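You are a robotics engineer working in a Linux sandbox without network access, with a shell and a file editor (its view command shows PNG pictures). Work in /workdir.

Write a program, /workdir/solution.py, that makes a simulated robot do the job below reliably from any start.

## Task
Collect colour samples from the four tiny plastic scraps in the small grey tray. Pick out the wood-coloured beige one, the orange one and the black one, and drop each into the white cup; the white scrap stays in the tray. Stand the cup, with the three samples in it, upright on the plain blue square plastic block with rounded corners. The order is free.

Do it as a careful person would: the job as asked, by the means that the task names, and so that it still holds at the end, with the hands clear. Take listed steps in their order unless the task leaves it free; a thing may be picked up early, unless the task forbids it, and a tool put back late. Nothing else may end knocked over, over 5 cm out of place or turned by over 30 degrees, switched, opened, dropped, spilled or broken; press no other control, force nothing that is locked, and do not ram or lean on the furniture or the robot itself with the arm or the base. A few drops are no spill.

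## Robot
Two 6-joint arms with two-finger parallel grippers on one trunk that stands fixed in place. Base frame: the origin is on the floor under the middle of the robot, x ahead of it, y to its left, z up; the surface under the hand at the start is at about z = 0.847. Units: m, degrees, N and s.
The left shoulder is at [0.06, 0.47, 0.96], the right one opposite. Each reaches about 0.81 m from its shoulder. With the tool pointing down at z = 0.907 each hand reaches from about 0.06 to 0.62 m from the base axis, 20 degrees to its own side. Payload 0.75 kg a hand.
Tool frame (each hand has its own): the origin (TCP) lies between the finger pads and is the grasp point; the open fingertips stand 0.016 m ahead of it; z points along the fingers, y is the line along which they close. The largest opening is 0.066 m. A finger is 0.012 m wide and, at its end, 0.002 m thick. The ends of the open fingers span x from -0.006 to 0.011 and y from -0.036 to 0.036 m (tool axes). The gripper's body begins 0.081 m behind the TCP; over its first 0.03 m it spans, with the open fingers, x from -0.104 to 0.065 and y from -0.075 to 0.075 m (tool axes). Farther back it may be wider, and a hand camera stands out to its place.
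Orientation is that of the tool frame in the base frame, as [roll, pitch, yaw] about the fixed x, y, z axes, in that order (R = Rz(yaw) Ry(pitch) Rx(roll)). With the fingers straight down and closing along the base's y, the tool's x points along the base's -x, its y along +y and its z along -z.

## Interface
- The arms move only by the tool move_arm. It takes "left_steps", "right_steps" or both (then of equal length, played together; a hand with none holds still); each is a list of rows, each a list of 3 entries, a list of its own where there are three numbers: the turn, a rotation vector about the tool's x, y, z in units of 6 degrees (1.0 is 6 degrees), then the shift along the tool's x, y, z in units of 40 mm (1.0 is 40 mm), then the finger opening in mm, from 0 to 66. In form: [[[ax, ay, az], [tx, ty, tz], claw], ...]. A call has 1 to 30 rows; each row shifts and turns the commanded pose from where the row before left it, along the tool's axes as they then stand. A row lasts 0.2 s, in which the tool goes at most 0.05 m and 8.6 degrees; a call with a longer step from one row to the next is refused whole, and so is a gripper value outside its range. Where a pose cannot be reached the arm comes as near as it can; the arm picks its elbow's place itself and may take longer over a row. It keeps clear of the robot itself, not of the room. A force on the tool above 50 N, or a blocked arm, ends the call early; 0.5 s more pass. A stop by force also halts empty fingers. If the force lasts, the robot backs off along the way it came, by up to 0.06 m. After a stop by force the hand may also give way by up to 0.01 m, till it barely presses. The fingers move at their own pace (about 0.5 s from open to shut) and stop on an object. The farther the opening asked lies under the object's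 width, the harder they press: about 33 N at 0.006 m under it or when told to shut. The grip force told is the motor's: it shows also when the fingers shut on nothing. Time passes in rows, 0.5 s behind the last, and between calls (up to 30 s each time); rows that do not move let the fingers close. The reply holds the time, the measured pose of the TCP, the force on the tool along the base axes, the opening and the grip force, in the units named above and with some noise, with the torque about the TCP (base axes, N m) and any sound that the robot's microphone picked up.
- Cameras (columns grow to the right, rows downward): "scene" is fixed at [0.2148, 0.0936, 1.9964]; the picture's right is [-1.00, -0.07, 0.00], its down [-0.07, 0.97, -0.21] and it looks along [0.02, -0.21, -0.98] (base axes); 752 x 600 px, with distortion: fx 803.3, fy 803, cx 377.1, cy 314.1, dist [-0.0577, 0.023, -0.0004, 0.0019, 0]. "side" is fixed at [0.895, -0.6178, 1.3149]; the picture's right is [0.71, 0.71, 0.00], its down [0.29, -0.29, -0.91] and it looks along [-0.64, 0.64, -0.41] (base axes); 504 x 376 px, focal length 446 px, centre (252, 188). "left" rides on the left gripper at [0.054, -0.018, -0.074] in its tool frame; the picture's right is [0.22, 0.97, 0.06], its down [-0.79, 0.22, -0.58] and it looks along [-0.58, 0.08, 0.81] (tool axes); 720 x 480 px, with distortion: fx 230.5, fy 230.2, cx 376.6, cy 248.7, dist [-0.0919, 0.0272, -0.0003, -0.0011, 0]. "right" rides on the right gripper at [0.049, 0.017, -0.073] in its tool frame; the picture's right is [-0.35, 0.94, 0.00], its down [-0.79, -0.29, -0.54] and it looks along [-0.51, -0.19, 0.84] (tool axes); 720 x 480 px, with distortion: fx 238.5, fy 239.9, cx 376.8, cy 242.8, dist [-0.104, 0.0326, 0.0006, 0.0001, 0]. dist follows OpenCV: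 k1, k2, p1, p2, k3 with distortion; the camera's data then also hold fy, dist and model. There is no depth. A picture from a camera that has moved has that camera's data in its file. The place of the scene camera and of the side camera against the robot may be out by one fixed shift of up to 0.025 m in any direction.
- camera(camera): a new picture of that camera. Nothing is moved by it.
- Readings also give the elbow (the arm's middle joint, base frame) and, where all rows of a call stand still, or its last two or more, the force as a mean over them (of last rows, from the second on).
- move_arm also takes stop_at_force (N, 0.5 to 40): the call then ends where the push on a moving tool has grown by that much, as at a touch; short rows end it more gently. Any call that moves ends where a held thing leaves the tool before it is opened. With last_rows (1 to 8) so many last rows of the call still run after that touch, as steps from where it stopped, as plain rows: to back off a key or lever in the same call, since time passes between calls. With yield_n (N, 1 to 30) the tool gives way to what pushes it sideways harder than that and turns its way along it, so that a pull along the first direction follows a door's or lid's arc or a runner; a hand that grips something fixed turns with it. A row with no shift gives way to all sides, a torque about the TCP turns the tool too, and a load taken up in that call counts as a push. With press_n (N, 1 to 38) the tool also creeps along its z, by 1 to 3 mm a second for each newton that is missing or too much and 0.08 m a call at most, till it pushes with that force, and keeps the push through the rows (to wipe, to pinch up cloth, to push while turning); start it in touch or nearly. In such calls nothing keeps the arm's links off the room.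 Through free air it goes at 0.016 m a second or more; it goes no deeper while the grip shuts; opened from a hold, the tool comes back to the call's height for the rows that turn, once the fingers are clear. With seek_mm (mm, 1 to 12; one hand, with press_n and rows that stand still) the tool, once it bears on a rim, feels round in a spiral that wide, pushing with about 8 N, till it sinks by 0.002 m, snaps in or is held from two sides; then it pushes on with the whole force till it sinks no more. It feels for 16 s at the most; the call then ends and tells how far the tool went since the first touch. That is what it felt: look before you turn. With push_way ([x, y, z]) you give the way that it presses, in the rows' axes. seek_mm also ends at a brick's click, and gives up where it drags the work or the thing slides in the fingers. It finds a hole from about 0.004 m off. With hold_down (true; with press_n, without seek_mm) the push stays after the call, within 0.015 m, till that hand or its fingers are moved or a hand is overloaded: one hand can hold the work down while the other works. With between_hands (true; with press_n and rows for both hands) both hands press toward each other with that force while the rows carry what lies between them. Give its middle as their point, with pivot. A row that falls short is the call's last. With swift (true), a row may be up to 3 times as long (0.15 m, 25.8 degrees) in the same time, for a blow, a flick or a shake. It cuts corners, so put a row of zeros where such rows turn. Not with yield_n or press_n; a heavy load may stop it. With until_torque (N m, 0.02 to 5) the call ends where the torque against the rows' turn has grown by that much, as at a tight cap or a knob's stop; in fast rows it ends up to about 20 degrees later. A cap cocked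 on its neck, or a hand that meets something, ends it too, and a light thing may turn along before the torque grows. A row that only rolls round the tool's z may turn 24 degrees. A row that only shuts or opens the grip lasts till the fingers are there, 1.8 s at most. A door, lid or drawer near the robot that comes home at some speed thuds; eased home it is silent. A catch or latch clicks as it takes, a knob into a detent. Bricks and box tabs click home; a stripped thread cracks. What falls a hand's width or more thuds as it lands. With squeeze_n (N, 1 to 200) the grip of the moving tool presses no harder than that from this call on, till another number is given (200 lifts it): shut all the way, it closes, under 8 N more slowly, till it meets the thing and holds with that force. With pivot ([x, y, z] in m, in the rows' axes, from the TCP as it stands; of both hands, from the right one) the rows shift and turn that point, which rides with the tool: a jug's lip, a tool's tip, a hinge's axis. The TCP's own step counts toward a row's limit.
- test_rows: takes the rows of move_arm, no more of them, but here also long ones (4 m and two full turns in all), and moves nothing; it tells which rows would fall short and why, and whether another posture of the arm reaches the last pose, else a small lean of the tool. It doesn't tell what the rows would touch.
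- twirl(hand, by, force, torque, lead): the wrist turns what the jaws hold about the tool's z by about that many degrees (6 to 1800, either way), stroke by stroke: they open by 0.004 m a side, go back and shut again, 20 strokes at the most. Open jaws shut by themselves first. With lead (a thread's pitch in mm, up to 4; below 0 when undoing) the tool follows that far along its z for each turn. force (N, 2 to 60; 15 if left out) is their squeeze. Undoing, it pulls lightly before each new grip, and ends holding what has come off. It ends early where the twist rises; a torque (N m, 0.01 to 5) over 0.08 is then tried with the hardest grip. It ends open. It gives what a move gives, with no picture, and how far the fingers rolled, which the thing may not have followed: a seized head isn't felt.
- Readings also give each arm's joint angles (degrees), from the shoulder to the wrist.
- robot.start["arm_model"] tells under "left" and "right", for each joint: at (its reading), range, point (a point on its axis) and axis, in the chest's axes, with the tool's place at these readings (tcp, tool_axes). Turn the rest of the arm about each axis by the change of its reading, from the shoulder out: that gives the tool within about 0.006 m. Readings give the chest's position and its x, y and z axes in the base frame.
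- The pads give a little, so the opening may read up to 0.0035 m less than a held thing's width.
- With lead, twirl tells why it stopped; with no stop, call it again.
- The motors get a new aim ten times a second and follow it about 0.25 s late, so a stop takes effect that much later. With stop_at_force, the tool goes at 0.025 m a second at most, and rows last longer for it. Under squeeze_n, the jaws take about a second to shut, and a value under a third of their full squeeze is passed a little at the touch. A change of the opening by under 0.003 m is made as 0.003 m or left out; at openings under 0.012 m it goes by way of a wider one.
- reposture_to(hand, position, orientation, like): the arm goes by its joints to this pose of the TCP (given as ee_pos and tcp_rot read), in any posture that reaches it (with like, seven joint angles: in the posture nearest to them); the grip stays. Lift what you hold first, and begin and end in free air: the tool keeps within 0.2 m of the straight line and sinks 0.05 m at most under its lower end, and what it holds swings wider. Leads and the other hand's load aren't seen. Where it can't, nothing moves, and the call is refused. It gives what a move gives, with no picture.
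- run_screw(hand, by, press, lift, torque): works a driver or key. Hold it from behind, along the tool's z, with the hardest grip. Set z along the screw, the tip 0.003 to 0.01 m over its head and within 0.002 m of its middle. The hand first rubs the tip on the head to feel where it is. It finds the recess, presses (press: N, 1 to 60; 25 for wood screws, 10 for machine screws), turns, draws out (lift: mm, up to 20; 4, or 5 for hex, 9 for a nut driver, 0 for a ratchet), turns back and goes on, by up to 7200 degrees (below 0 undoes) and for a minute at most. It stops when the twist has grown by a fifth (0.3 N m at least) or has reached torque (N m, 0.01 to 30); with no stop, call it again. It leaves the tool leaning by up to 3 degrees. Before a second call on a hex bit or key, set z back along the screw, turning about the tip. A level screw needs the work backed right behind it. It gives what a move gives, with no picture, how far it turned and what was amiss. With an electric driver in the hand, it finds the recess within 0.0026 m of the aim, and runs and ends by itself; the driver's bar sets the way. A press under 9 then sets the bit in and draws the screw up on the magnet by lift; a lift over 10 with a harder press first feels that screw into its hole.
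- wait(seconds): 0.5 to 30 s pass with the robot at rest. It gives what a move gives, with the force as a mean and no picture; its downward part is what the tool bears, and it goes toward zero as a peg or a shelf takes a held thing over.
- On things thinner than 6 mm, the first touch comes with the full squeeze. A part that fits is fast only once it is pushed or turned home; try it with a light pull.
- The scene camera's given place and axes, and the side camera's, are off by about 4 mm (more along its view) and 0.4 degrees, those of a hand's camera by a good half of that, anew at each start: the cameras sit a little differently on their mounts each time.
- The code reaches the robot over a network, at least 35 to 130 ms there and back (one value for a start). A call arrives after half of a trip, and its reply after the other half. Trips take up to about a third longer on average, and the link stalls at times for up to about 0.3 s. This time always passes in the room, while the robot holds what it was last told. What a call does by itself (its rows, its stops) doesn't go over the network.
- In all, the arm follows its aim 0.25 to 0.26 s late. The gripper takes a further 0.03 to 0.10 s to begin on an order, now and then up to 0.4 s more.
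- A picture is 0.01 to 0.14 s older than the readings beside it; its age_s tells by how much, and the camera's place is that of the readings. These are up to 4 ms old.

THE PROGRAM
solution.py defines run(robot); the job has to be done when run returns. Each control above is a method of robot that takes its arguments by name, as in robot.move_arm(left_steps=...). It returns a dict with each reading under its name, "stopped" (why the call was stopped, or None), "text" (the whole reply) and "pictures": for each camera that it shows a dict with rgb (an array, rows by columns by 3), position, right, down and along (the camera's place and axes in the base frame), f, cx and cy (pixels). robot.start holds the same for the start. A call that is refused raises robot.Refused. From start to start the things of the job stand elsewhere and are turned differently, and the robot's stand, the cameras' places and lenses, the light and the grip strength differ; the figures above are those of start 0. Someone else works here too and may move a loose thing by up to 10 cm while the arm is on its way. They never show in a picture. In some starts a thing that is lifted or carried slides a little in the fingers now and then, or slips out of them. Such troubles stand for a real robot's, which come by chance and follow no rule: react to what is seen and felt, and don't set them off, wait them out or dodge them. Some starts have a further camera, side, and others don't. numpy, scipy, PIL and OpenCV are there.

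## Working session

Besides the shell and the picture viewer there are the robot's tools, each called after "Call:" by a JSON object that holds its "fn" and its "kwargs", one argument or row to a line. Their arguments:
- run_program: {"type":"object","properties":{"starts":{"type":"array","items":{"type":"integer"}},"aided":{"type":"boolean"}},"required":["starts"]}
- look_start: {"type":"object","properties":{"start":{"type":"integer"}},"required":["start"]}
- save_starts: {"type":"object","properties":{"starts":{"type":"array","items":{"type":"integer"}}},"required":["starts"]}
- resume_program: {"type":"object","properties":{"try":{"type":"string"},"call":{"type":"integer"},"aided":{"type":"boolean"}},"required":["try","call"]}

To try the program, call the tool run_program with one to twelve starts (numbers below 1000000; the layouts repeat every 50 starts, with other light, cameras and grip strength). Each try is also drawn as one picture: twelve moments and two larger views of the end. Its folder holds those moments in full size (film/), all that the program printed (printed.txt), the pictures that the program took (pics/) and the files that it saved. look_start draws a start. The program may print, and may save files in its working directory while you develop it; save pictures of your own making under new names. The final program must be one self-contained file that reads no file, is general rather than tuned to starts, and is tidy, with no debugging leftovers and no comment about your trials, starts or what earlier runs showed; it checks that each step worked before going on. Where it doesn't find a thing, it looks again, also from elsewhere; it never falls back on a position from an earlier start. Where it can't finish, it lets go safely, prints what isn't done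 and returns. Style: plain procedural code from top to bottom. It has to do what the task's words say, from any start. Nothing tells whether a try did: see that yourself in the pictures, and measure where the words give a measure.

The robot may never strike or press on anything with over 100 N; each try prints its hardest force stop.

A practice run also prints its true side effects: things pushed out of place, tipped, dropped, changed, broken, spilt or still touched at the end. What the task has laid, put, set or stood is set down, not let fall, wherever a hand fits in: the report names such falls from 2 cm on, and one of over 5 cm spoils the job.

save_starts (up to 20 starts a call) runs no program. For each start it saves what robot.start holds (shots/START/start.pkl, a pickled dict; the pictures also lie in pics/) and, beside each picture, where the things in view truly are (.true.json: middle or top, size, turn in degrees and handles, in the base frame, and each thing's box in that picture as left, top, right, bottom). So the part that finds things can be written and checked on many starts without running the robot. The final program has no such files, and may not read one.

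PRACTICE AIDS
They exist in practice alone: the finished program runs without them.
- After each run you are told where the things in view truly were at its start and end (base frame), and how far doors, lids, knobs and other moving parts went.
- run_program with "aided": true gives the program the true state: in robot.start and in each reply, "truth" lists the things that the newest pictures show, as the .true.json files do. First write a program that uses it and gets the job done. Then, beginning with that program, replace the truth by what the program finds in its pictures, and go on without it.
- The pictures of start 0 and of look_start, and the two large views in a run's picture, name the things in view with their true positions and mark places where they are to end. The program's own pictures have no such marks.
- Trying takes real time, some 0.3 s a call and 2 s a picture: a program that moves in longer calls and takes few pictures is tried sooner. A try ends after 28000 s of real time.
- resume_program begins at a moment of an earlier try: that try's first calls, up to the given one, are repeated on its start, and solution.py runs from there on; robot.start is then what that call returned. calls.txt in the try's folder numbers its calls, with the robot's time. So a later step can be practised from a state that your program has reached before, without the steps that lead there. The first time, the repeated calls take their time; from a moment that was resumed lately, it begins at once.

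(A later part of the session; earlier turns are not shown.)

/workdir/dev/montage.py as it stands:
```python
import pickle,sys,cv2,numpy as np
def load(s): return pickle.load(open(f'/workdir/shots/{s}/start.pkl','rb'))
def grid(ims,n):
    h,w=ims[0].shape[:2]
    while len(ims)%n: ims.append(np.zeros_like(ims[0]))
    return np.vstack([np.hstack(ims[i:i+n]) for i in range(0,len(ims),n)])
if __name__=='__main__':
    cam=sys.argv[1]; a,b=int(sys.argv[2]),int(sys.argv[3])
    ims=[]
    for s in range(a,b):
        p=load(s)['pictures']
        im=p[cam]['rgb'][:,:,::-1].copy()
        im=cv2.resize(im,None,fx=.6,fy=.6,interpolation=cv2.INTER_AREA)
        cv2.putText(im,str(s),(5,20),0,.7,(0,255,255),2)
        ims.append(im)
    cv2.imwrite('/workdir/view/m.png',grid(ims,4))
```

View /workdir/view/m.png

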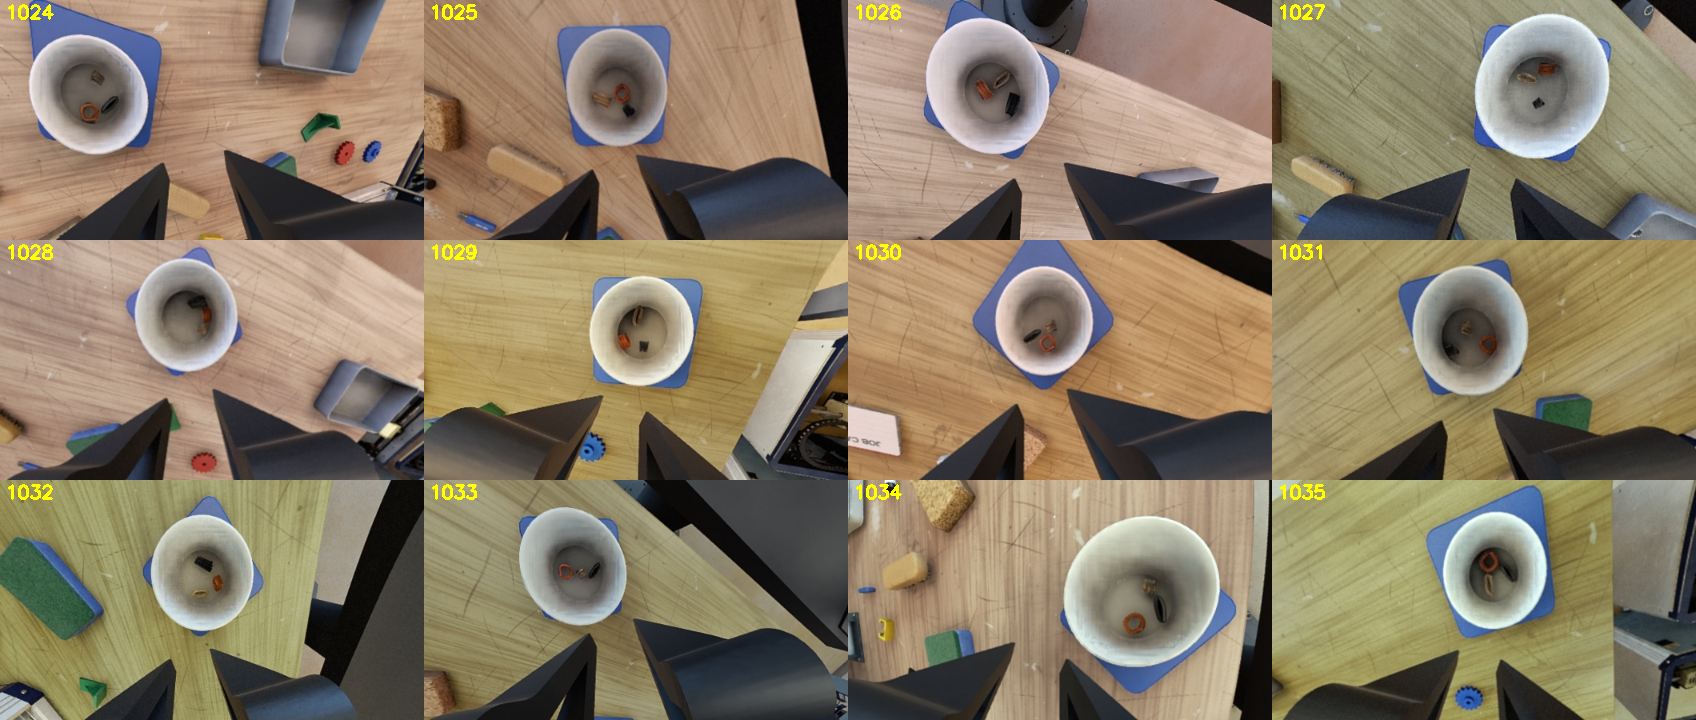

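View /workdir/view/e.png

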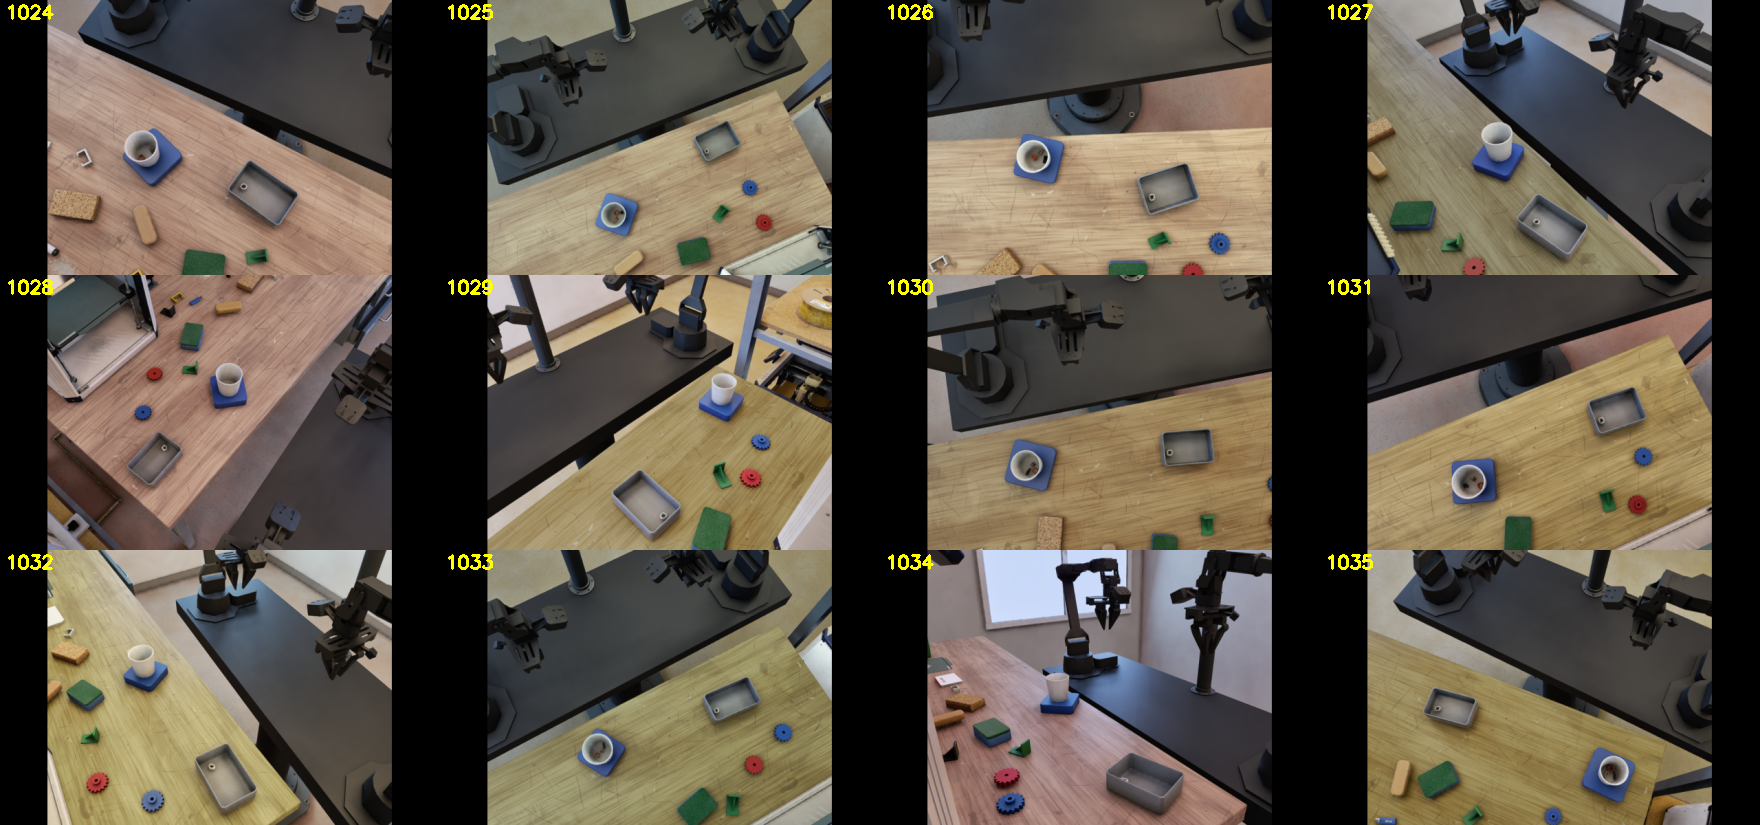

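Call:
{"fn": "run_program", "kwargs": {
  "starts": [1036,1037,1038,1039,1040,1041,1042,1043,1044,1045,1047,1048]
}}

```text
start 1036: the program ran to its end; ended at 149 s after 121 calls; force stops 0; side effects: none; picture: runs/046_start1036/film.png
truly, at the start (base frame, m): purge scrap middle [0.41, 0.182, 0.852], turned -82.0 degrees; desiccant cup middle [0.493, 0.067, 0.88], turned -128.0 degrees; purge scrap middle [0.459, 0.175, 0.852], turned -132.0 degrees; purge scrap middle [0.425, 0.221, 0.852], turned -101.0 degrees; weighing riser top [0.457, -0.175, 0.87], turned 13.0 degrees; scrap tray middle [0.44, 0.187, 0.864], turned -113.0 degrees; purge scrap middle [0.431, 0.141, 0.852], turned -113.0 degrees; weighing riser middle [0.457, -0.175, 0.857], turned 17.0 degrees; printed gear middle [0.63, 0.151, 0.851], turned 127.0 degrees; printed gear middle [0.631, 0.249, 0.851], turned -123.0 degrees; sponge middle [0.616, -0.045, 0.859]; nail brush middle [0.625, -0.191, 0.86], turned -180.0 degrees; printed bracket middle [0.669, 0.048, 0.861], turned -41.0 degrees
truly, at the end (base frame, m): purge scrap middle [0.464, -0.166, 0.881], turned 13.0 degrees; desiccant cup middle [0.459, -0.175, 0.908], turned -141.0 degrees; purge scrap middle [0.442, -0.166, 0.882], turned 89.0 degrees; purge scrap middle [0.45, -0.184, 0.882], turned 121.0 degrees; weighing riser top [0.457, -0.175, 0.87], turned 13.0 degrees; scrap tray middle [0.438, 0.182, 0.864], turned -114.0 degrees; purge scrap middle [0.43, 0.138, 0.852], turned -114.0 degrees; weighing riser middle [0.457, -0.175, 0.857], turned 17.0 degrees
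truly, parts that move: printer nine bed slides from -220 (shut) to 24 (open) mm: -120 at the start, -120 to -120 on the way, -120 at the end
Done.

start 1037: the program ran to its end; ended at 8 s after 5 calls; force stops 5, the hardest at 53 N; side effects: none; picture: runs/046_start1037/film.png
truly, at the start (base frame, m): purge scrap middle [0.476, 0.124, 0.85], turned 93.0 degrees; desiccant cup middle [0.534, -0.037, 0.878], turned 77.0 degrees; purge scrap middle [0.433, 0.157, 0.85], turned 124.0 degrees; purge scrap middle [0.45, 0.102, 0.85], turned -167.0 degrees; weighing riser top [0.489, -0.178, 0.869], turned 68.0 degrees; filament spool middle [0.528, 0.72, 0.984], turned -95.0 degrees; weighing riser middle [0.489, -0.178, 0.855], turned 72.0 degrees; scrap tray middle [0.453, 0.115, 0.861], turned -98.0 degrees; filament spool middle [0.559, 1.025, 0.984], turned -54.0 degrees; printed bracket middle [0.627, -0.059, 0.862], turned -2.0 degrees; printed gear middle [0.567, 0.076, 0.849], turned -56.0 degrees
truly, at the end (base frame, m): purge scrap middle [0.476, 0.124, 0.85], turned 93.0 degrees; desiccant cup middle [0.534, -0.037, 0.878], turned 77.0 degrees; purge scrap middle [0.433, 0.157, 0.85], turned 124.0 degrees; purge scrap middle [0.45, 0.102, 0.85], turned -167.0 degrees; weighing riser top [0.489, -0.178, 0.869], turned 68.0 degrees; weighing riser middle [0.489, -0.178, 0.855], turned 72.0 degrees; scrap tray middle [0.453, 0.115, 0.861], turned -98.0 degrees; filament spool middle [0.528, 0.72, 0.984], turned -95.0 degrees; printed bracket middle [0.627, -0.059, 0.862], turned -2.0 degrees; printed gear middle [0.567, 0.076, 0.849], turned -56.0 degrees
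Setback: the left arm was stopped: stopped in row 9 (left hand): the force on the tool passed its limit at 50 N (the readings are from after the stop); the commanded pose is now the measured one
Setback: the left arm was stopped: stopped in row 4 (left hand): the force on the tool passed its limit at 53 N (the readings are from after the stop); the commanded pose is now the measured one
Setback: the left arm was stopped: stopped in row 4 (left hand): the force on the tool passed its limit at 50 N (the readings are from after the stop); the commanded pose is now the measured one
Setback: the left arm was stopped: stopped in row 4 (left hand): the force on the tool passed its limit at 50 N (the readings are from after the stop); the commanded pose is now the measured one
Setback: the left arm was stopped: stopped in row 5 (left hand): the force on the tool passed its limit at 50 N (the readings are from after the stop); the commanded pose is now the measured one
Not done: the beige scrap is not seen in the cup; the black scrap is not seen in the cup; the orange scrap is not seen in the cup; the white scrap is not seen in the tray; the cup does not stand on the block; the hands are not clear

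start 1038: the program ran to its end; ended at 154 s after 121 calls; force stops 0; side effects: none; picture: runs/046_start1038/film.png
truly, at the start (base frame, m): purge scrap middle [0.392, 0.186, 0.853], turned 21.0 degrees; desiccant cup middle [0.495, 0.053, 0.879], turned -8.0 degrees; purge scrap middle [0.425, 0.223, 0.853], turned 31.0 degrees; purge scrap middle [0.4, 0.241, 0.853], turned -48.0 degrees; weighing riser top [0.453, -0.232, 0.874], turned -132.0 degrees; scrap tray middle [0.423, 0.206, 0.866], turned -88.0 degrees; purge scrap middle [0.435, 0.163, 0.853], turned -88.0 degrees; printed bracket middle [0.532, -0.112, 0.864], turned -26.0 degrees; weighing riser middle [0.453, -0.232, 0.859], turned -128.0 degrees; printed gear middle [0.593, 0.026, 0.852], turned -104.0 degrees; sponge middle [0.597, -0.245, 0.86]
truly, at the end (base frame, m): purge scrap middle [0.442, -0.217, 0.884], turned 148.0 degrees; desiccant cup middle [0.452, -0.23, 0.91], turned -29.0 degrees; purge scrap middle [0.442, -0.23, 0.885], turned 176.0 degrees; purge scrap middle [0.456, -0.215, 0.885], turned 83.0 degrees; weighing riser top [0.454, -0.231, 0.874], turned -132.0 degrees; scrap tray middle [0.423, 0.212, 0.866], turned -89.0 degrees; purge scrap middle [0.434, 0.169, 0.853], turned -88.0 degrees; weighing riser middle [0.454, -0.231, 0.859], turned -128.0 degrees
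truly, parts that move: printer nine bed slides from -220 (shut) to 24 (open) mm: -120 at the start, -120 to -120 on the way, -120 at the end
Done.

start 1039: the program ran to its end; ended at 170 s after 116 calls; force stops 0; side effects: none; picture: runs/046_start1039/film.png
truly, at the start (base frame, m): purge scrap middle [0.366, 0.009, 0.858], turned 10.0 degrees; desiccant cup middle [0.438, -0.13, 0.884], turned -113.0 degrees; purge scrap middle [0.392, 0.074, 0.858], turned 102.0 degrees; purge scrap middle [0.401, 0.032, 0.858], turned 36.0 degrees; weighing riser top [0.333, -0.451, 0.88], turned -118.0 degrees; scrap tray middle [0.382, 0.029, 0.869], turned -96.0 degrees; purge scrap middle [0.387, -0.021, 0.858], turned -96.0 degrees; weighing riser middle [0.333, -0.451, 0.864], turned -114.0 degrees; printed bracket middle [0.577, -0.064, 0.867], turned -37.0 degrees; sponge middle [0.602, -0.286, 0.864]; printed gear middle [0.632, 0.117, 0.856], turned -54.0 degrees; printed gear middle [0.641, -0.031, 0.856], turned 91.0 degrees
truly, at the end (base frame, m): purge scrap middle [0.316, -0.451, 0.891], turned 177.0 degrees; desiccant cup middle [0.331, -0.446, 0.916], turned -153.0 degrees; purge scrap middle [0.323, -0.435, 0.89], turned -109.0 degrees; purge scrap middle [0.342, -0.459, 0.89], turned -30.0 degrees; weighing riser top [0.333, -0.451, 0.88], turned -118.0 degrees; weighing riser middle [0.333, -0.451, 0.864], turned -114.0 degrees; scrap tray middle [0.38, 0.036, 0.869], turned -96.0 degrees; purge scrap middle [0.386, -0.015, 0.858], turned -96.0 degrees
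Done.

start 1040: the program ran to its end; ended at 175 s after 114 calls; force stops 0; side effects: none; picture: runs/046_start1040/film.png
truly, at the start (base frame, m): purge scrap middle [0.374, 0.085, 0.854], turned -69.0 degrees; desiccant cup middle [0.459, -0.119, 0.881], turned -60.0 degrees; purge scrap middle [0.423, 0.091, 0.854], turned -74.0 degrees; purge scrap middle [0.408, 0.135, 0.854], turned -135.0 degrees; weighing riser top [0.342, -0.194, 0.875], turned 86.0 degrees; scrap tray middle [0.403, 0.091, 0.866], turned -93.0 degrees; purge scrap middle [0.412, 0.044, 0.854], turned -93.0 degrees; weighing riser middle [0.342, -0.194, 0.86], turned 90.0 degrees; printed bracket middle [0.551, 0.016, 0.865], turned -15.0 degrees; printed gear middle [0.586, 0.149, 0.852], turned -100.0 degrees; printed gear middle [0.564, 0.272, 0.852], turned -105.0 degrees
truly, at the end (base frame, m): purge scrap middle [0.347, -0.195, 0.885], turned 100.0 degrees; desiccant cup middle [0.339, -0.193, 0.912], turned -46.0 degrees; purge scrap middle [0.325, -0.181, 0.887], turned -118.0 degrees; purge scrap middle [0.343, -0.174, 0.887], turned -12.0 degrees; weighing riser top [0.342, -0.194, 0.875], turned 86.0 degrees; weighing riser middle [0.342, -0.194, 0.86], turned 90.0 degrees; scrap tray middle [0.403, 0.092, 0.866], turned -92.0 degrees; purge scrap middle [0.412, 0.045, 0.854], turned -92.0 degrees
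Done.

start 1041: the program ran to its end; ended at 164 s after 116 calls; force stops 0; side effects: none; picture: runs/046_start1041/film.png
truly, at the start (base frame, m): purge scrap middle [0.433, -0.157, 0.859], turned -160.0 degrees; desiccant cup middle [0.286, 0.058, 0.886], turned -163.0 degrees; purge scrap middle [0.417, -0.181, 0.859], turned 24.0 degrees; purge scrap middle [0.447, -0.183, 0.859], turned -155.0 degrees; weighing riser top [0.349, 0.282, 0.879], turned 104.0 degrees; weighing riser middle [0.349, 0.282, 0.864], turned 108.0 degrees; scrap tray middle [0.446, -0.181, 0.872], turned -103.0 degrees; purge scrap middle [0.445, -0.225, 0.859], turned -103.0 degrees; printed gear middle [0.491, 0.284, 0.857], turned -65.0 degrees; sponge middle [0.573, -0.063, 0.865]; printed bracket middle [0.6, 0.062, 0.869], turned 45.0 degrees; nail brush middle [0.62, -0.18, 0.866], turned -125.0 degrees; printed gear middle [0.609, 0.233, 0.857], turned -75.0 degrees
truly, at the end (base frame, m): purge scrap middle [0.339, 0.294, 0.89], turned 152.0 degrees; desiccant cup middle [0.348, 0.284, 0.916], turned -134.0 degrees; purge scrap middle [0.354, 0.283, 0.889], turned 140.0 degrees; purge scrap middle [0.365, 0.291, 0.89], turned 116.0 degrees; weighing riser top [0.349, 0.282, 0.879], turned 104.0 degrees; weighing riser middle [0.349, 0.282, 0.864], turned 108.0 degrees; purge scrap middle [0.445, -0.226, 0.859], turned -103.0 degrees; scrap tray middle [0.445, -0.182, 0.872], turned -103.0 degrees
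truly, parts that move: dryer heat dial turns from -50 (shut) to 50 (open) degrees: -50 at the start, -50 to -50 on the way, -50 at the end
Done.

start 1042: the program ran to its end; ended at 157 s after 119 calls; force stops 0; side effects: none; picture: runs/046_start1042/film.png
truly, at the start (base frame, m): purge scrap middle [0.35, 0.101, 0.855], turned 103.0 degrees; desiccant cup middle [0.341, -0.016, 0.881], turned -49.0 degrees; purge scrap middle [0.386, 0.112, 0.855], turned 58.0 degrees; purge scrap middle [0.368, 0.132, 0.855], turned 10.0 degrees; weighing riser top [0.355, -0.32, 0.874], turned -128.0 degrees; scrap tray middle [0.363, 0.11, 0.868], turned -92.0 degrees; purge scrap middle [0.37, 0.065, 0.855], turned -92.0 degrees; weighing riser middle [0.355, -0.32, 0.86], turned -124.0 degrees; printed gear middle [0.48, 0.226, 0.853], turned -135.0 degrees; sponge middle [0.523, -0.075, 0.862]; printed bracket middle [0.597, 0.116, 0.867], turned 23.0 degrees; printed gear middle [0.6, 0.204, 0.853], turned 161.0 degrees
truly, at the end (base frame, m): purge scrap middle [0.359, -0.326, 0.884], turned -112.0 degrees; desiccant cup middle [0.357, -0.321, 0.91], turned -76.0 degrees; purge scrap middle [0.346, -0.31, 0.885], turned 40.0 degrees; purge scrap middle [0.37, -0.316, 0.884], turned -158.0 degrees; weighing riser top [0.355, -0.32, 0.874], turned -128.0 degrees; weighing riser middle [0.355, -0.32, 0.86], turned -124.0 degrees; scrap tray middle [0.361, 0.106, 0.868], turned -92.0 degrees; purge scrap middle [0.369, 0.062, 0.855], turned -92.0 degrees; printed gear middle [0.48, 0.226, 0.853], turned -135.0 degrees
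truly, parts that move: printer nine bed slides from -220 (shut) to 24 (open) mm: -120 at the start, -120 to -120 on the way, -120 at the end
Done.

start 1043: the program ran to its end; ended at 197 s after 133 calls; force stops 0; side effects: none; picture: runs/046_start1043/film.png
truly, at the start (base frame, m): purge scrap middle [0.456, 0.059, 0.854], turned 53.0 degrees; desiccant cup middle [0.35, -0.079, 0.882], turned -59.0 degrees; purge scrap middle [0.43, 0.05, 0.854], turned -147.0 degrees; purge scrap middle [0.432, 0.109, 0.854], turned 141.0 degrees; weighing riser top [0.407, -0.265, 0.873], turned 83.0 degrees; scrap tray middle [0.456, 0.049, 0.866], turned -96.0 degrees; purge scrap middle [0.462, 0.003, 0.854], turned -96.0 degrees; weighing riser middle [0.407, -0.265, 0.859], turned 87.0 degrees; printed gear middle [0.577, -0.049, 0.852], turned -152.0 degrees
truly, at the end (base frame, m): purge scrap middle [0.414, -0.249, 0.883], turned 148.0 degrees; desiccant cup middle [0.408, -0.266, 0.91], turned -84.0 degrees; purge scrap middle [0.392, -0.259, 0.884], turned -164.0 degrees; purge scrap middle [0.421, -0.269, 0.883], turned 140.0 degrees; weighing riser top [0.407, -0.265, 0.873], turned 83.0 degrees; weighing riser middle [0.407, -0.265, 0.859], turned 87.0 degrees
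truly, parts that move: printer nine screen turns from -12 (shut) to 25 (open) degrees: -0 at the start, -0 to -0 on the way, -0 at the end; printer nine start key slides from 0 (shut) to 2 (open) mm: -0 at the start, -0 to -0 on the way, -0 at the end; printer nine heat key slides from 0 (shut) to 2 (open) mm: -0 at the start, -0 to -0 on the way, -0 at the end
Done.

start 1044: the program ran to its end; ended at 158 s after 115 calls; force stops 0; side effects: none; picture: runs/046_start1044/film.png
truly, at the start (base frame, m): purge scrap middle [0.431, 0.162, 0.864], turned 162.0 degrees; desiccant cup middle [0.526, 0.014, 0.89], turned 88.0 degrees; purge scrap middle [0.474, 0.183, 0.864], turned -73.0 degrees; purge scrap middle [0.412, 0.198, 0.864], turned -160.0 degrees; weighing riser top [0.443, -0.104, 0.885], turned 94.0 degrees; weighing riser middle [0.443, -0.104, 0.87], turned 98.0 degrees; scrap tray middle [0.445, 0.177, 0.875], turned -66.0 degrees; purge scrap middle [0.472, 0.141, 0.864], turned -66.0 degrees; printed gear middle [0.604, 0.223, 0.862], turned -104.0 degrees; sponge middle [0.627, -0.11, 0.871]; printed bracket middle [0.629, 0.002, 0.875], turned 33.0 degrees; printed gear middle [0.622, 0.096, 0.862], turned -173.0 degrees
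truly, at the end (base frame, m): purge scrap middle [0.431, -0.094, 0.895], turned 4.0 degrees; desiccant cup middle [0.443, -0.104, 0.921], turned 73.0 degrees; purge scrap middle [0.449, -0.101, 0.897], turned 82.0 degrees; purge scrap middle [0.44, -0.116, 0.895], turned -9.0 degrees; weighing riser top [0.443, -0.104, 0.885], turned 94.0 degrees; scrap tray middle [0.446, 0.177, 0.875], turned -67.0 degrees; weighing riser middle [0.443, -0.104, 0.87], turned 98.0 degrees; purge scrap middle [0.472, 0.142, 0.864], turned -67.0 degrees
truly, parts that move: printer nine bed slides from -220 (shut) to 24 (open) mm: -120 at the start, -120 to -120 on the way, -120 at the end
Done.

start 1045: the program ran to its end; ended at 145 s after 76 calls; force stops 0; side effects: none; picture: runs/046_start1045/film.png
truly, at the start (base frame, m): purge scrap middle [0.328, 0.275, 0.866], turned 28.0 degrees; desiccant cup middle [0.357, 0.017, 0.896], turned 27.0 degrees; purge scrap middle [0.354, 0.292, 0.866], turned 97.0 degrees; purge scrap middle [0.338, 0.336, 0.866], turned -170.0 degrees; weighing riser top [0.45, -0.169, 0.887], turned 149.0 degrees; scrap tray middle [0.347, 0.3, 0.878], turned -79.0 degrees; purge scrap middle [0.365, 0.26, 0.866], turned -79.0 degrees; printed gear middle [0.52, 0.259, 0.864], turned -67.0 degrees; printer nine screen middle [0.641, 0.244, 1.313], turned to -0.0 degrees (shut -12.0, open 25.0); sanding block middle [0.567, -0.418, 0.871], turned -34.0 degrees; printed clip middle [0.572, -0.519, 0.864], turned 97.0 degrees; printed gear middle [0.605, 0.119, 0.864], turned -34.0 degrees; nail brush middle [0.566, -0.278, 0.873], turned -128.0 degrees; printed bracket middle [0.595, 0.021, 0.877], turned -21.0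 degrees; job card middle [0.578, -0.651, 0.866], turned -83.0 degrees; weighing riser middle [0.45, -0.169, 0.871], turned 153.0 degrees
truly, at the end (base frame, m): purge scrap middle [0.328, 0.275, 0.866], turned 28.0 degrees; desiccant cup middle [0.357, 0.017, 0.896], turned 27.0 degrees; purge scrap middle [0.354, 0.292, 0.866], turned 97.0 degrees; purge scrap middle [0.338, 0.336, 0.866], turned -170.0 degrees; weighing riser top [0.45, -0.169, 0.887], turned 149.0 degrees; scrap tray middle [0.347, 0.3, 0.878], turned -79.0 degrees; purge scrap middle [0.365, 0.26, 0.866], turned -79.0 degrees; weighing riser middle [0.45, -0.169, 0.871], turned 153.0 degrees
truly, parts that move: printer nine screen turns from -12 (shut) to 25 (open) degrees: -0 at the start, -0 to -0 on the way, -0 at the end; printer nine bed slides from -220 (shut) to 24 (open) mm: -120 at the start, -120 to -120 on the way, -120 at the end; dryer heat dial turns from -50 (shut) to 50 (open) degrees: -50 at the start, -50 to -50 on the way, -50 at the end
Setback: the tray is not to be seen standing anywhere
Setback: the tray is not to be seen standing anywhere
Not done: the beige scrap is not seen in the cup; the black scrap is not seen in the cup; the orange scrap is not seen in the cup; the white scrap is not seen in the tray; the cup does not stand on the block

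start 1047: the program ran to its end; ended at 159 s after 123 calls; force stops 0; side effects: none; picture: runs/046_start1047/film.png
truly, at the start (base frame, m): purge scrap middle [0.417, 0.245, 0.864], turned 146.0 degrees; desiccant cup middle [0.492, 0.067, 0.889], turned 172.0 degrees; purge scrap middle [0.459, 0.243, 0.864], turned 19.0 degrees; purge scrap middle [0.454, 0.175, 0.864], turned -29.0 degrees; weighing riser top [0.419, -0.076, 0.883], turned 24.0 degrees; weighing riser middle [0.419, -0.076, 0.869], turned 28.0 degrees; scrap tray middle [0.458, 0.202, 0.877], turned -76.0 degrees; purge scrap middle [0.479, 0.157, 0.864], turned -76.0 degrees; printed gear middle [0.575, 0.19, 0.862], turned 155.0 degrees; printed gear middle [0.552, 0.33, 0.862], turned -36.0 degrees; sponge middle [0.609, -0.073, 0.87]; printed bracket middle [0.625, 0.122, 0.873], turned -1.0 degrees
truly, at the end (base frame, m): purge scrap middle [0.428, -0.065, 0.895], turned 179.0 degrees; desiccant cup middle [0.421, -0.079, 0.919], turned 152.0 degrees; purge scrap middle [0.412, -0.074, 0.895], turned -42.0 degrees; purge scrap middle [0.411, -0.093, 0.893], turned -2.0 degrees; weighing riser top [0.419, -0.076, 0.883], turned 24.0 degrees; scrap tray middle [0.456, 0.207, 0.877], turned -77.0 degrees; weighing riser middle [0.419, -0.076, 0.869], turned 28.0 degrees; purge scrap middle [0.477, 0.16, 0.864], turned -76.0 degrees
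truly, parts that move: printer nine bed slides from -220 (shut) to 24 (open) mm: -120 at the start, -120 to -120 on the way, -120 at the end
Done.

start 1048: the program ran to its end; ended at 158 s after 112 calls; force stops 0; side effects: none; picture: runs/046_start1048/film.png
truly, at the start (base frame, m): purge scrap middle [0.347, -0.034, 0.867], turned -170.0 degrees; desiccant cup middle [0.292, -0.311, 0.895], turned 159.0 degrees; purge scrap middle [0.372, 0.027, 0.867], turned 118.0 degrees; purge scrap middle [0.394, -0.02, 0.867], turned -32.0 degrees; weighing riser top [0.311, -0.454, 0.885], turned 144.0 degrees; weighing riser middle [0.311, -0.454, 0.871], turned 148.0 degrees; filament spool middle [0.528, 0.772, 1.0], turned -36.0 degrees
truly, at the end (base frame, m): purge scrap middle [0.296, -0.468, 0.896], turned 42.0 degrees; desiccant cup middle [0.311, -0.456, 0.923], turned 128.0 degrees; purge scrap middle [0.31, -0.475, 0.895], turned 135.0 degrees; weighing riser top [0.311, -0.454, 0.885], turned 144.0 degrees; weighing riser middle [0.311, -0.454, 0.871], turned 148.0 degrees; purge scrap middle [0.384, -0.086, 0.867], turned -91.0 degrees; scrap tray middle [0.375, -0.039, 0.881], turned -91.0 degrees
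Done.
```

```bash
cd /workdir && cat dev/pic.py; ls runs/045_start1027/pics/*.png | xargs -n1 basename | tr '\n' ' '; echo; cut -c1-110 runs/045_start1027/calls.txt | head -12
```

```text
"""pic.py ncols scale run n n n [run n n ...] : pictures by dev call number"""
import sys,pickle,glob,os,cv2,numpy as np
sys.path.insert(0,'/workdir/dev')
from montage import grid
def rundir(r): return sorted(glob.glob(f'/workdir/runs/*{r}' if 'start' in str(r) else f'/workdir/runs/*_start{r}'))[-1]
def files(run):
    d=rundir(run); L,V=pickle.load(open(d+'/calls.pkl','rb'))
    F=[f for f in sorted(glob.glob(d+'/pics/*.png')) if not os.path.basename(f).startswith('000')]
    N=[n for n,l in enumerate(L) if l[0]=='camera']
    return dict(zip(N,F)) if len(N)==len(F) else {n:f for n in N for f in F if int(os.path.basename(f)[:3])==n},L,V
if __name__=='__main__':
    ims=[]; sc=float(sys.argv[2])
    for a in sys.argv[3:]:
        if 'start' in a: F=files(a)[0]; run=a; continue
        if int(a) not in F: print('no picture',a); continue
        im=cv2.resize(cv2.imread(F[int(a)]),(int(720*sc),int(480*sc)),interpolation=cv2.INTER_AREA if sc<1 else cv2.INTER_CUBIC)
        cv2.putText(im,f'{run} {a}',(5,18),0,.55,(0,255,255),1); ims.append(im)
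    cv2.imwrite('/workdir/view/m.png',grid(ims,int(sys.argv[1])))
000_left.png 000_right.png 000_scene.png 000_side.png 004_scene.png 006_left.png 009_left.png 012_left.png 014_left.png 018_left.png 029_scene.png 031_left.png 034_left.png 037_left.png 042_left.png 049_scene.png 051_left.png 054_scene.png 056_left.png 059_left.png 063_left.png 066_left.png 079_left.png 082_left.png 089_left.png 092_left.png 094_left.png 098_left.png 101_left.png 111_left.png 114_left.png 121_left.png 123_left.png 125_left.png 128_left.png 133_left.png 143_left.png 146_left.png 153_left.png 156_left.png 158_left.png 160_left.png 163_left.png 171_left.png 192_left.png 194_left.png 196_scene.png 
1 3.5 s move_arm
2 6.9 s move_arm
3 6.9 s camera
4 10.9 s move_arm
5 11.0 s camera
6 13.3 s move_arm
7 13.3 s camera
8 21.3 s move_arm
9 21.3 s camera
10 22.7 s move_arm
11 22.7 s camera
12 24.4 s move_arm
```

View /workdir/runs/046_start1037/film.png

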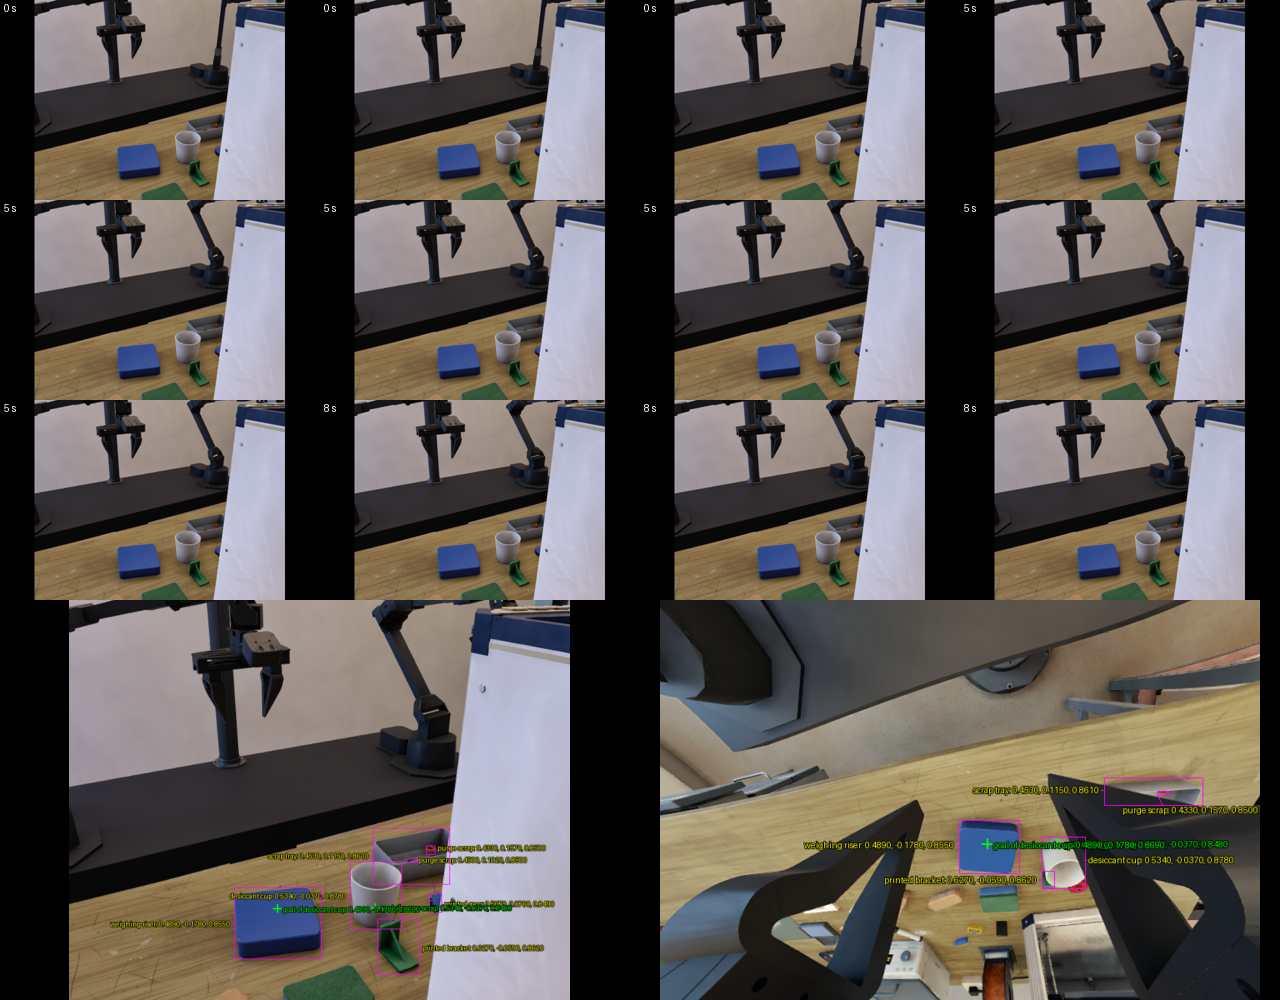

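```bash
cd /workdir && cp solution.py dev/final_v2.py && cat runs/046_start1037/calls.txt; ls runs/046_start1037/pics; wc -l src/*; cat src/a_head.py src/g_motion.py
```

```text
1 2.6 s move_arm
2 4.1 s move_arm
3 5.4 s move_arm
4 6.8 s move_arm
5 8.2 s move_arm
000_left.json
000_left.png
000_right.json
000_right.png
000_scene.json
000_scene.png
000_side.json
000_side.png
   17 src/a_head.py
  102 src/b_cam.py
   47 src/c_fingers.py
   71 src/d_things.py
  192 src/e_belief.py
   90 src/f_scraps.py
  224 src/g_motion.py
   64 src/h_look.py
  217 src/i_plan.py
  138 src/j_find.py
  277 src/k_run.py
 1439 total
"""Put the beige, orange and black scraps into the cup and stand the cup on the blue block."""
import cv2
import numpy as np
from scipy import ndimage
from scipy.spatial.transform import Rotation

UP = np.array([0.0, 0.0, 1.0])
SAMPLES = ("beige", "black", "orange")


class Setback(Exception):
    """A step did not work out."""


def require(condition, trouble):
    if not condition:
        raise Setback(trouble)


# ---------------------------------------------------------------- moving the arms

# A pose is the place of the fingertips, the hand's yaw, and its lean along x and y (radians).
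HANDS = ("left", "right")
WRIST = np.array([0.0, 0.0, -0.2])      # in the tool frame
ARM_LENGTH = 0.606
REACH = 0.589
WRIST_BEND = np.radians(120)
LEAD_RANGE = ([-0.009, -0.009, -0.015, -0.02, -0.02, -0.02], [0.009, 0.009, 0.026, 0.02, 0.02, 0.02])


def axes_of(pose):
    lean = pose[..., [5, 4, 4]] * [1, -1, 0]
    return turn(lean) @ turn(pose[..., 3:4] * UP) * [-1, 1, -1]


def pose_of(tcp, axes, near_yaw):
    lean = unit(axes[:2, 2]) * np.arccos(np.clip(-axes[2, 2], -1, 1))
    level = turn([-lean[1], lean[0], 0]) @ axes
    yaw = np.arctan2(-level[1, 0], -level[0, 0])
    return np.r_[tcp + axes @ TIP, yaw + 2 * np.pi * np.round((near_yaw - yaw) / (2 * np.pi)), lean]


def on_hand(pose, points):
    """Points of the tool frame in the room."""
    return pose[..., None, :3] + (points - TIP) @ np.swapaxes(axes_of(pose), -1, -2)


def moved_by(pose, shift):
    return pose + np.concatenate([shift, np.zeros_like(shift)], -1)


def way_back(pose):
    """The way back along the fingers, for each metre of height."""
    way = axes_of(pose)[..., 2]
    return way / way[..., 2:]


def drawn_back(pose, rise):
    return moved_by(pose, way_back(pose) * rise)


def arm_shape(arm, pose):
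    """The wrist's place from the shoulder, and the slopes of the upper arm and the forearm."""
    wrist = pose[..., :3] + axes_of(pose) @ (WRIST - TIP) - arm["shoulder"]
    slope = np.arcsin(unit(wrist)[..., 2])
    bend = np.arccos(np.minimum(np.linalg.norm(wrist, axis=-1) / ARM_LENGTH, 1))
    return wrist, slope + bend, slope - bend


def overreach(arm, poses):
    """By about how far poses lie beyond the arm's reach; below zero within it."""
    wrist, _, slope = arm_shape(arm, poses)
    forearm = np.column_stack([unit(wrist[:, :2]) * np.cos(slope)[:, None], np.sin(slope)])
    bend = np.arccos(np.clip((forearm * axes_of(poses)[..., 2]).sum(1), -1, 1))
    return np.maximum(np.linalg.norm(wrist, axis=1) - REACH, 0.2 * (bend - WRIST_BEND))


def outward(arm, point):
    return unit(point[:2] - arm["shoulder"][:2])


def heading(arm, point):
    return np.arctan2(*outward(arm, point)[::-1])


def within_reach(arm, pose):
    """The pose, leaning away from the shoulder as far as the arm needs."""
    leaning = pose + np.radians(np.arange(70))[:, None] * np.r_[0, 0, 0, 0, outward(arm, pose)]
    return leaning[np.maximum(overreach(arm, leaning), 0).argmin()]


def take_readings(job, reply):
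    for hand in HANDS:
        job[hand].update(tcp=np.array(reply[hand + "_ee_pos"], float),
                         axes=Rotation.from_euler("xyz", reply[hand + "_tcp_rot"], degrees=True).as_matrix(),
                         width=reply[hand + "_gripper_width"], squeeze=reply[hand + "_gripper_force"])


def read_pose(arm):
    return pose_of(arm["tcp"], arm["axes"], arm["aim"][3])


def true_pose(job, arm):
    error = job["mean"][SLOTS[arm["name"]]]
    return pose_of(arm["tcp"] + error[:3], turn(error[3:]) @ arm["axes"], arm["aim"][3])


def row_between(start, end, opening):
    axes = axes_of(start)
    rotvec = Rotation.from_matrix(axes.T @ axes_of(end)).as_rotvec()
    shift = (end[:3] - axes_of(end) @ TIP - start[:3]) @ axes + TIP
    return [(np.degrees(rotvec) / 6).tolist(), (shift / 0.04).tolist(), float(1000 * opening)]


def drive(job, arm, aims, step=0.03, **options):
    """Lead the arm's commanded pose through some poses, and check that it still has its load."""
    path = [arm["aim"]]
    for aim in aims:
        change = aim - path[-1]
        swing = abs(change[3]) + np.linalg.norm(change[4:])
        count = int(max(np.linalg.norm(change[:3]) / step, swing / np.radians(7.5))) + 1
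        path.extend(np.linspace(path[-1], aim, count + 1)[1:])
    for first in range(0, len(path) - 1, 30):
        part = path[first:first + 31]
        rows = [row_between(start, end, arm["opening"]) for start, end in zip(part, part[1:])]
        reply = job["robot"].move_arm(**{arm["name"] + "_steps": rows}, **options)
        take_readings(job, reply)
        arm["aim"] = part[-1]
        if reply["stopped"]:
            reached = min(part, key=lambda pose: np.abs(axes_of(pose) - arm["axes"]).sum())
            arm["aim"] = pose_of(arm["tcp"], arm["axes"], reached[3])
        dev_moved(job, arm, reply)  #DEV
        if arm["load"] and arm["width"] < 0.0012:
            load, arm["load"] = arm["load"], None
            raise Setback(f"the {load} is not in the fingers")
        require(not reply["stopped"], f"the {arm['name']} arm was stopped: {reply['stopped']}")


def sag(arm):
    return arm["aim"][2] - read_pose(arm)[2]


def grip(job, arm, load, force, sink=0.0):
    """Shut the fingers, sinking as asked and by as much as a sagging arm creeps up meanwhile."""
    sink += 0.15 * max(sag(arm), 0)
    arm.update(opening=0, load=load)
    lower = moved_by(arm["aim"], -UP * sink)
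    for _ in range(3):
        drive(job, arm, [lower, lower], squeeze_n=force)
        if arm["squeeze"] > 0.6 * force:
            break
    arm["taken at"] = true_pose(job, arm)


def release(job, arm, opening):
    """Stop pressing down and open the fingers; ease them off again if they bear against something."""
    if sag(arm) < -0.008:
        drive(job, arm, [moved_by(arm["aim"], (read_pose(arm) - arm["aim"])[:3] - UP * 0.004)])
    arm.update(opening=opening, load=None)
    drive(job, arm, [arm["aim"], arm["aim"]])
    if arm["width"] < opening - 0.0025:
        arm["opening"] = max(arm["width"] - 0.008, 0)
        drive(job, arm, [arm["aim"]])


def go_through(job, arm, poses):
    """Move through poses in the room, allowing for the error of the arm's readings."""
    error = read_pose(arm) - true_pose(job, arm)
    drive(job, arm, [within_reach(arm, pose + error) for pose in poses], 0.02 if arm["load"] else 0.03)


def greatest_drop(arm, aim):
    """How far the hand sinks on a new aim if the shoulder joint sticks."""
    raising = arm_shape(arm, aim)[1] - arm_shape(arm, arm["aim"])[1]
    stuck = raising * np.linalg.norm(aim[:2] - arm["shoulder"][:2])
    return arm["aim"][2] - aim[2] + max(min(stuck, LEAD_RANGE[1][2] - sag(arm)), 0)


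def ease_to(job, arm, pose, slack, way=UP):
    """Come down to a pose in ever shorter steps, making up for how far the soft arm trails; gives the miss."""
    for _ in range(12):
        height = max(true_pose(job, arm)[2] - pose[2], 0)
        goal = moved_by(pose, way * max(height / 2 - 0.002, 0))
        lead = arm["aim"] - read_pose(arm)
        aim = goal + read_pose(arm) - true_pose(job, arm) + np.clip(lead, *LEAD_RANGE)
        excess = greatest_drop(arm, aim) / (0.8 * height + slack)
        drive(job, arm, [arm["aim"] + (aim - arm["aim"]) / max(excess, 1)], 0.008)
        miss = true_pose(job, arm)[:3] - pose[:3]
        dev_say("   ease miss", miss * 1e3)  #DEV
        blocked = lead[2] < LEAD_RANGE[0][2]
        if blocked or (miss[2] < slack and np.linalg.norm(miss[:2]) < slack + 0.0015):
            break
    return miss


def bear_down(job, arm):
    """Sink until the fingertips rest on what is under them."""
    resting = min(sag(arm) - 0.004, 0.3 * sag(arm) - 0.007)
    for _ in range(6):
        drive(job, arm, [moved_by(arm["aim"], -UP * min(sag(arm) - resting + 0.001, 0.007))])
        if sag(arm) < resting + 0.001:
            break


def rise_to(job, arm, pose):
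    """Rise in steps until the fingertips have truly got up to a pose."""
    for _ in range(7):
        rest = pose[:3] - true_pose(job, arm)[:3]
        if rest[2] < 0.004:
            break
        drive(job, arm, [moved_by(arm["aim"], rest * [0.4, 0.4, 1])], 0.008)


def at_height(pose, height):
    return np.r_[pose[:2], max(pose[2], height), pose[3:]]


def travel_height(job):
    return top_of(known(job, "cup"))[2] + 0.05


def travel(job, arm, pose):
    """Go up, across above everything on the bench, and down to a pose."""
    park(job, job["left" if arm is job["right"] else "right"])
    arm["parked"] = False
    height = travel_height(job) + 0.015 * (arm["load"] == "cup")
    go_through(job, arm, [at_height(true_pose(job, arm), height), at_height(pose, height), pose])


def park(job, arm):
    """Fold an arm in front of the trunk, clear of the bench and of the scene camera's view."""
    if not arm["parked"]:
        place = arm["shoulder"] + [0.02, -0.25 * np.sign(arm["shoulder"][1]), 0.11]
        go_through(job, arm, [at_height(true_pose(job, arm), travel_height(job)),
                              np.r_[place, heading(arm, place), 0, 0]])
        arm["parked"] = True


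def park_arms(job):
    for hand in HANDS:
        park(job, job[hand])
```

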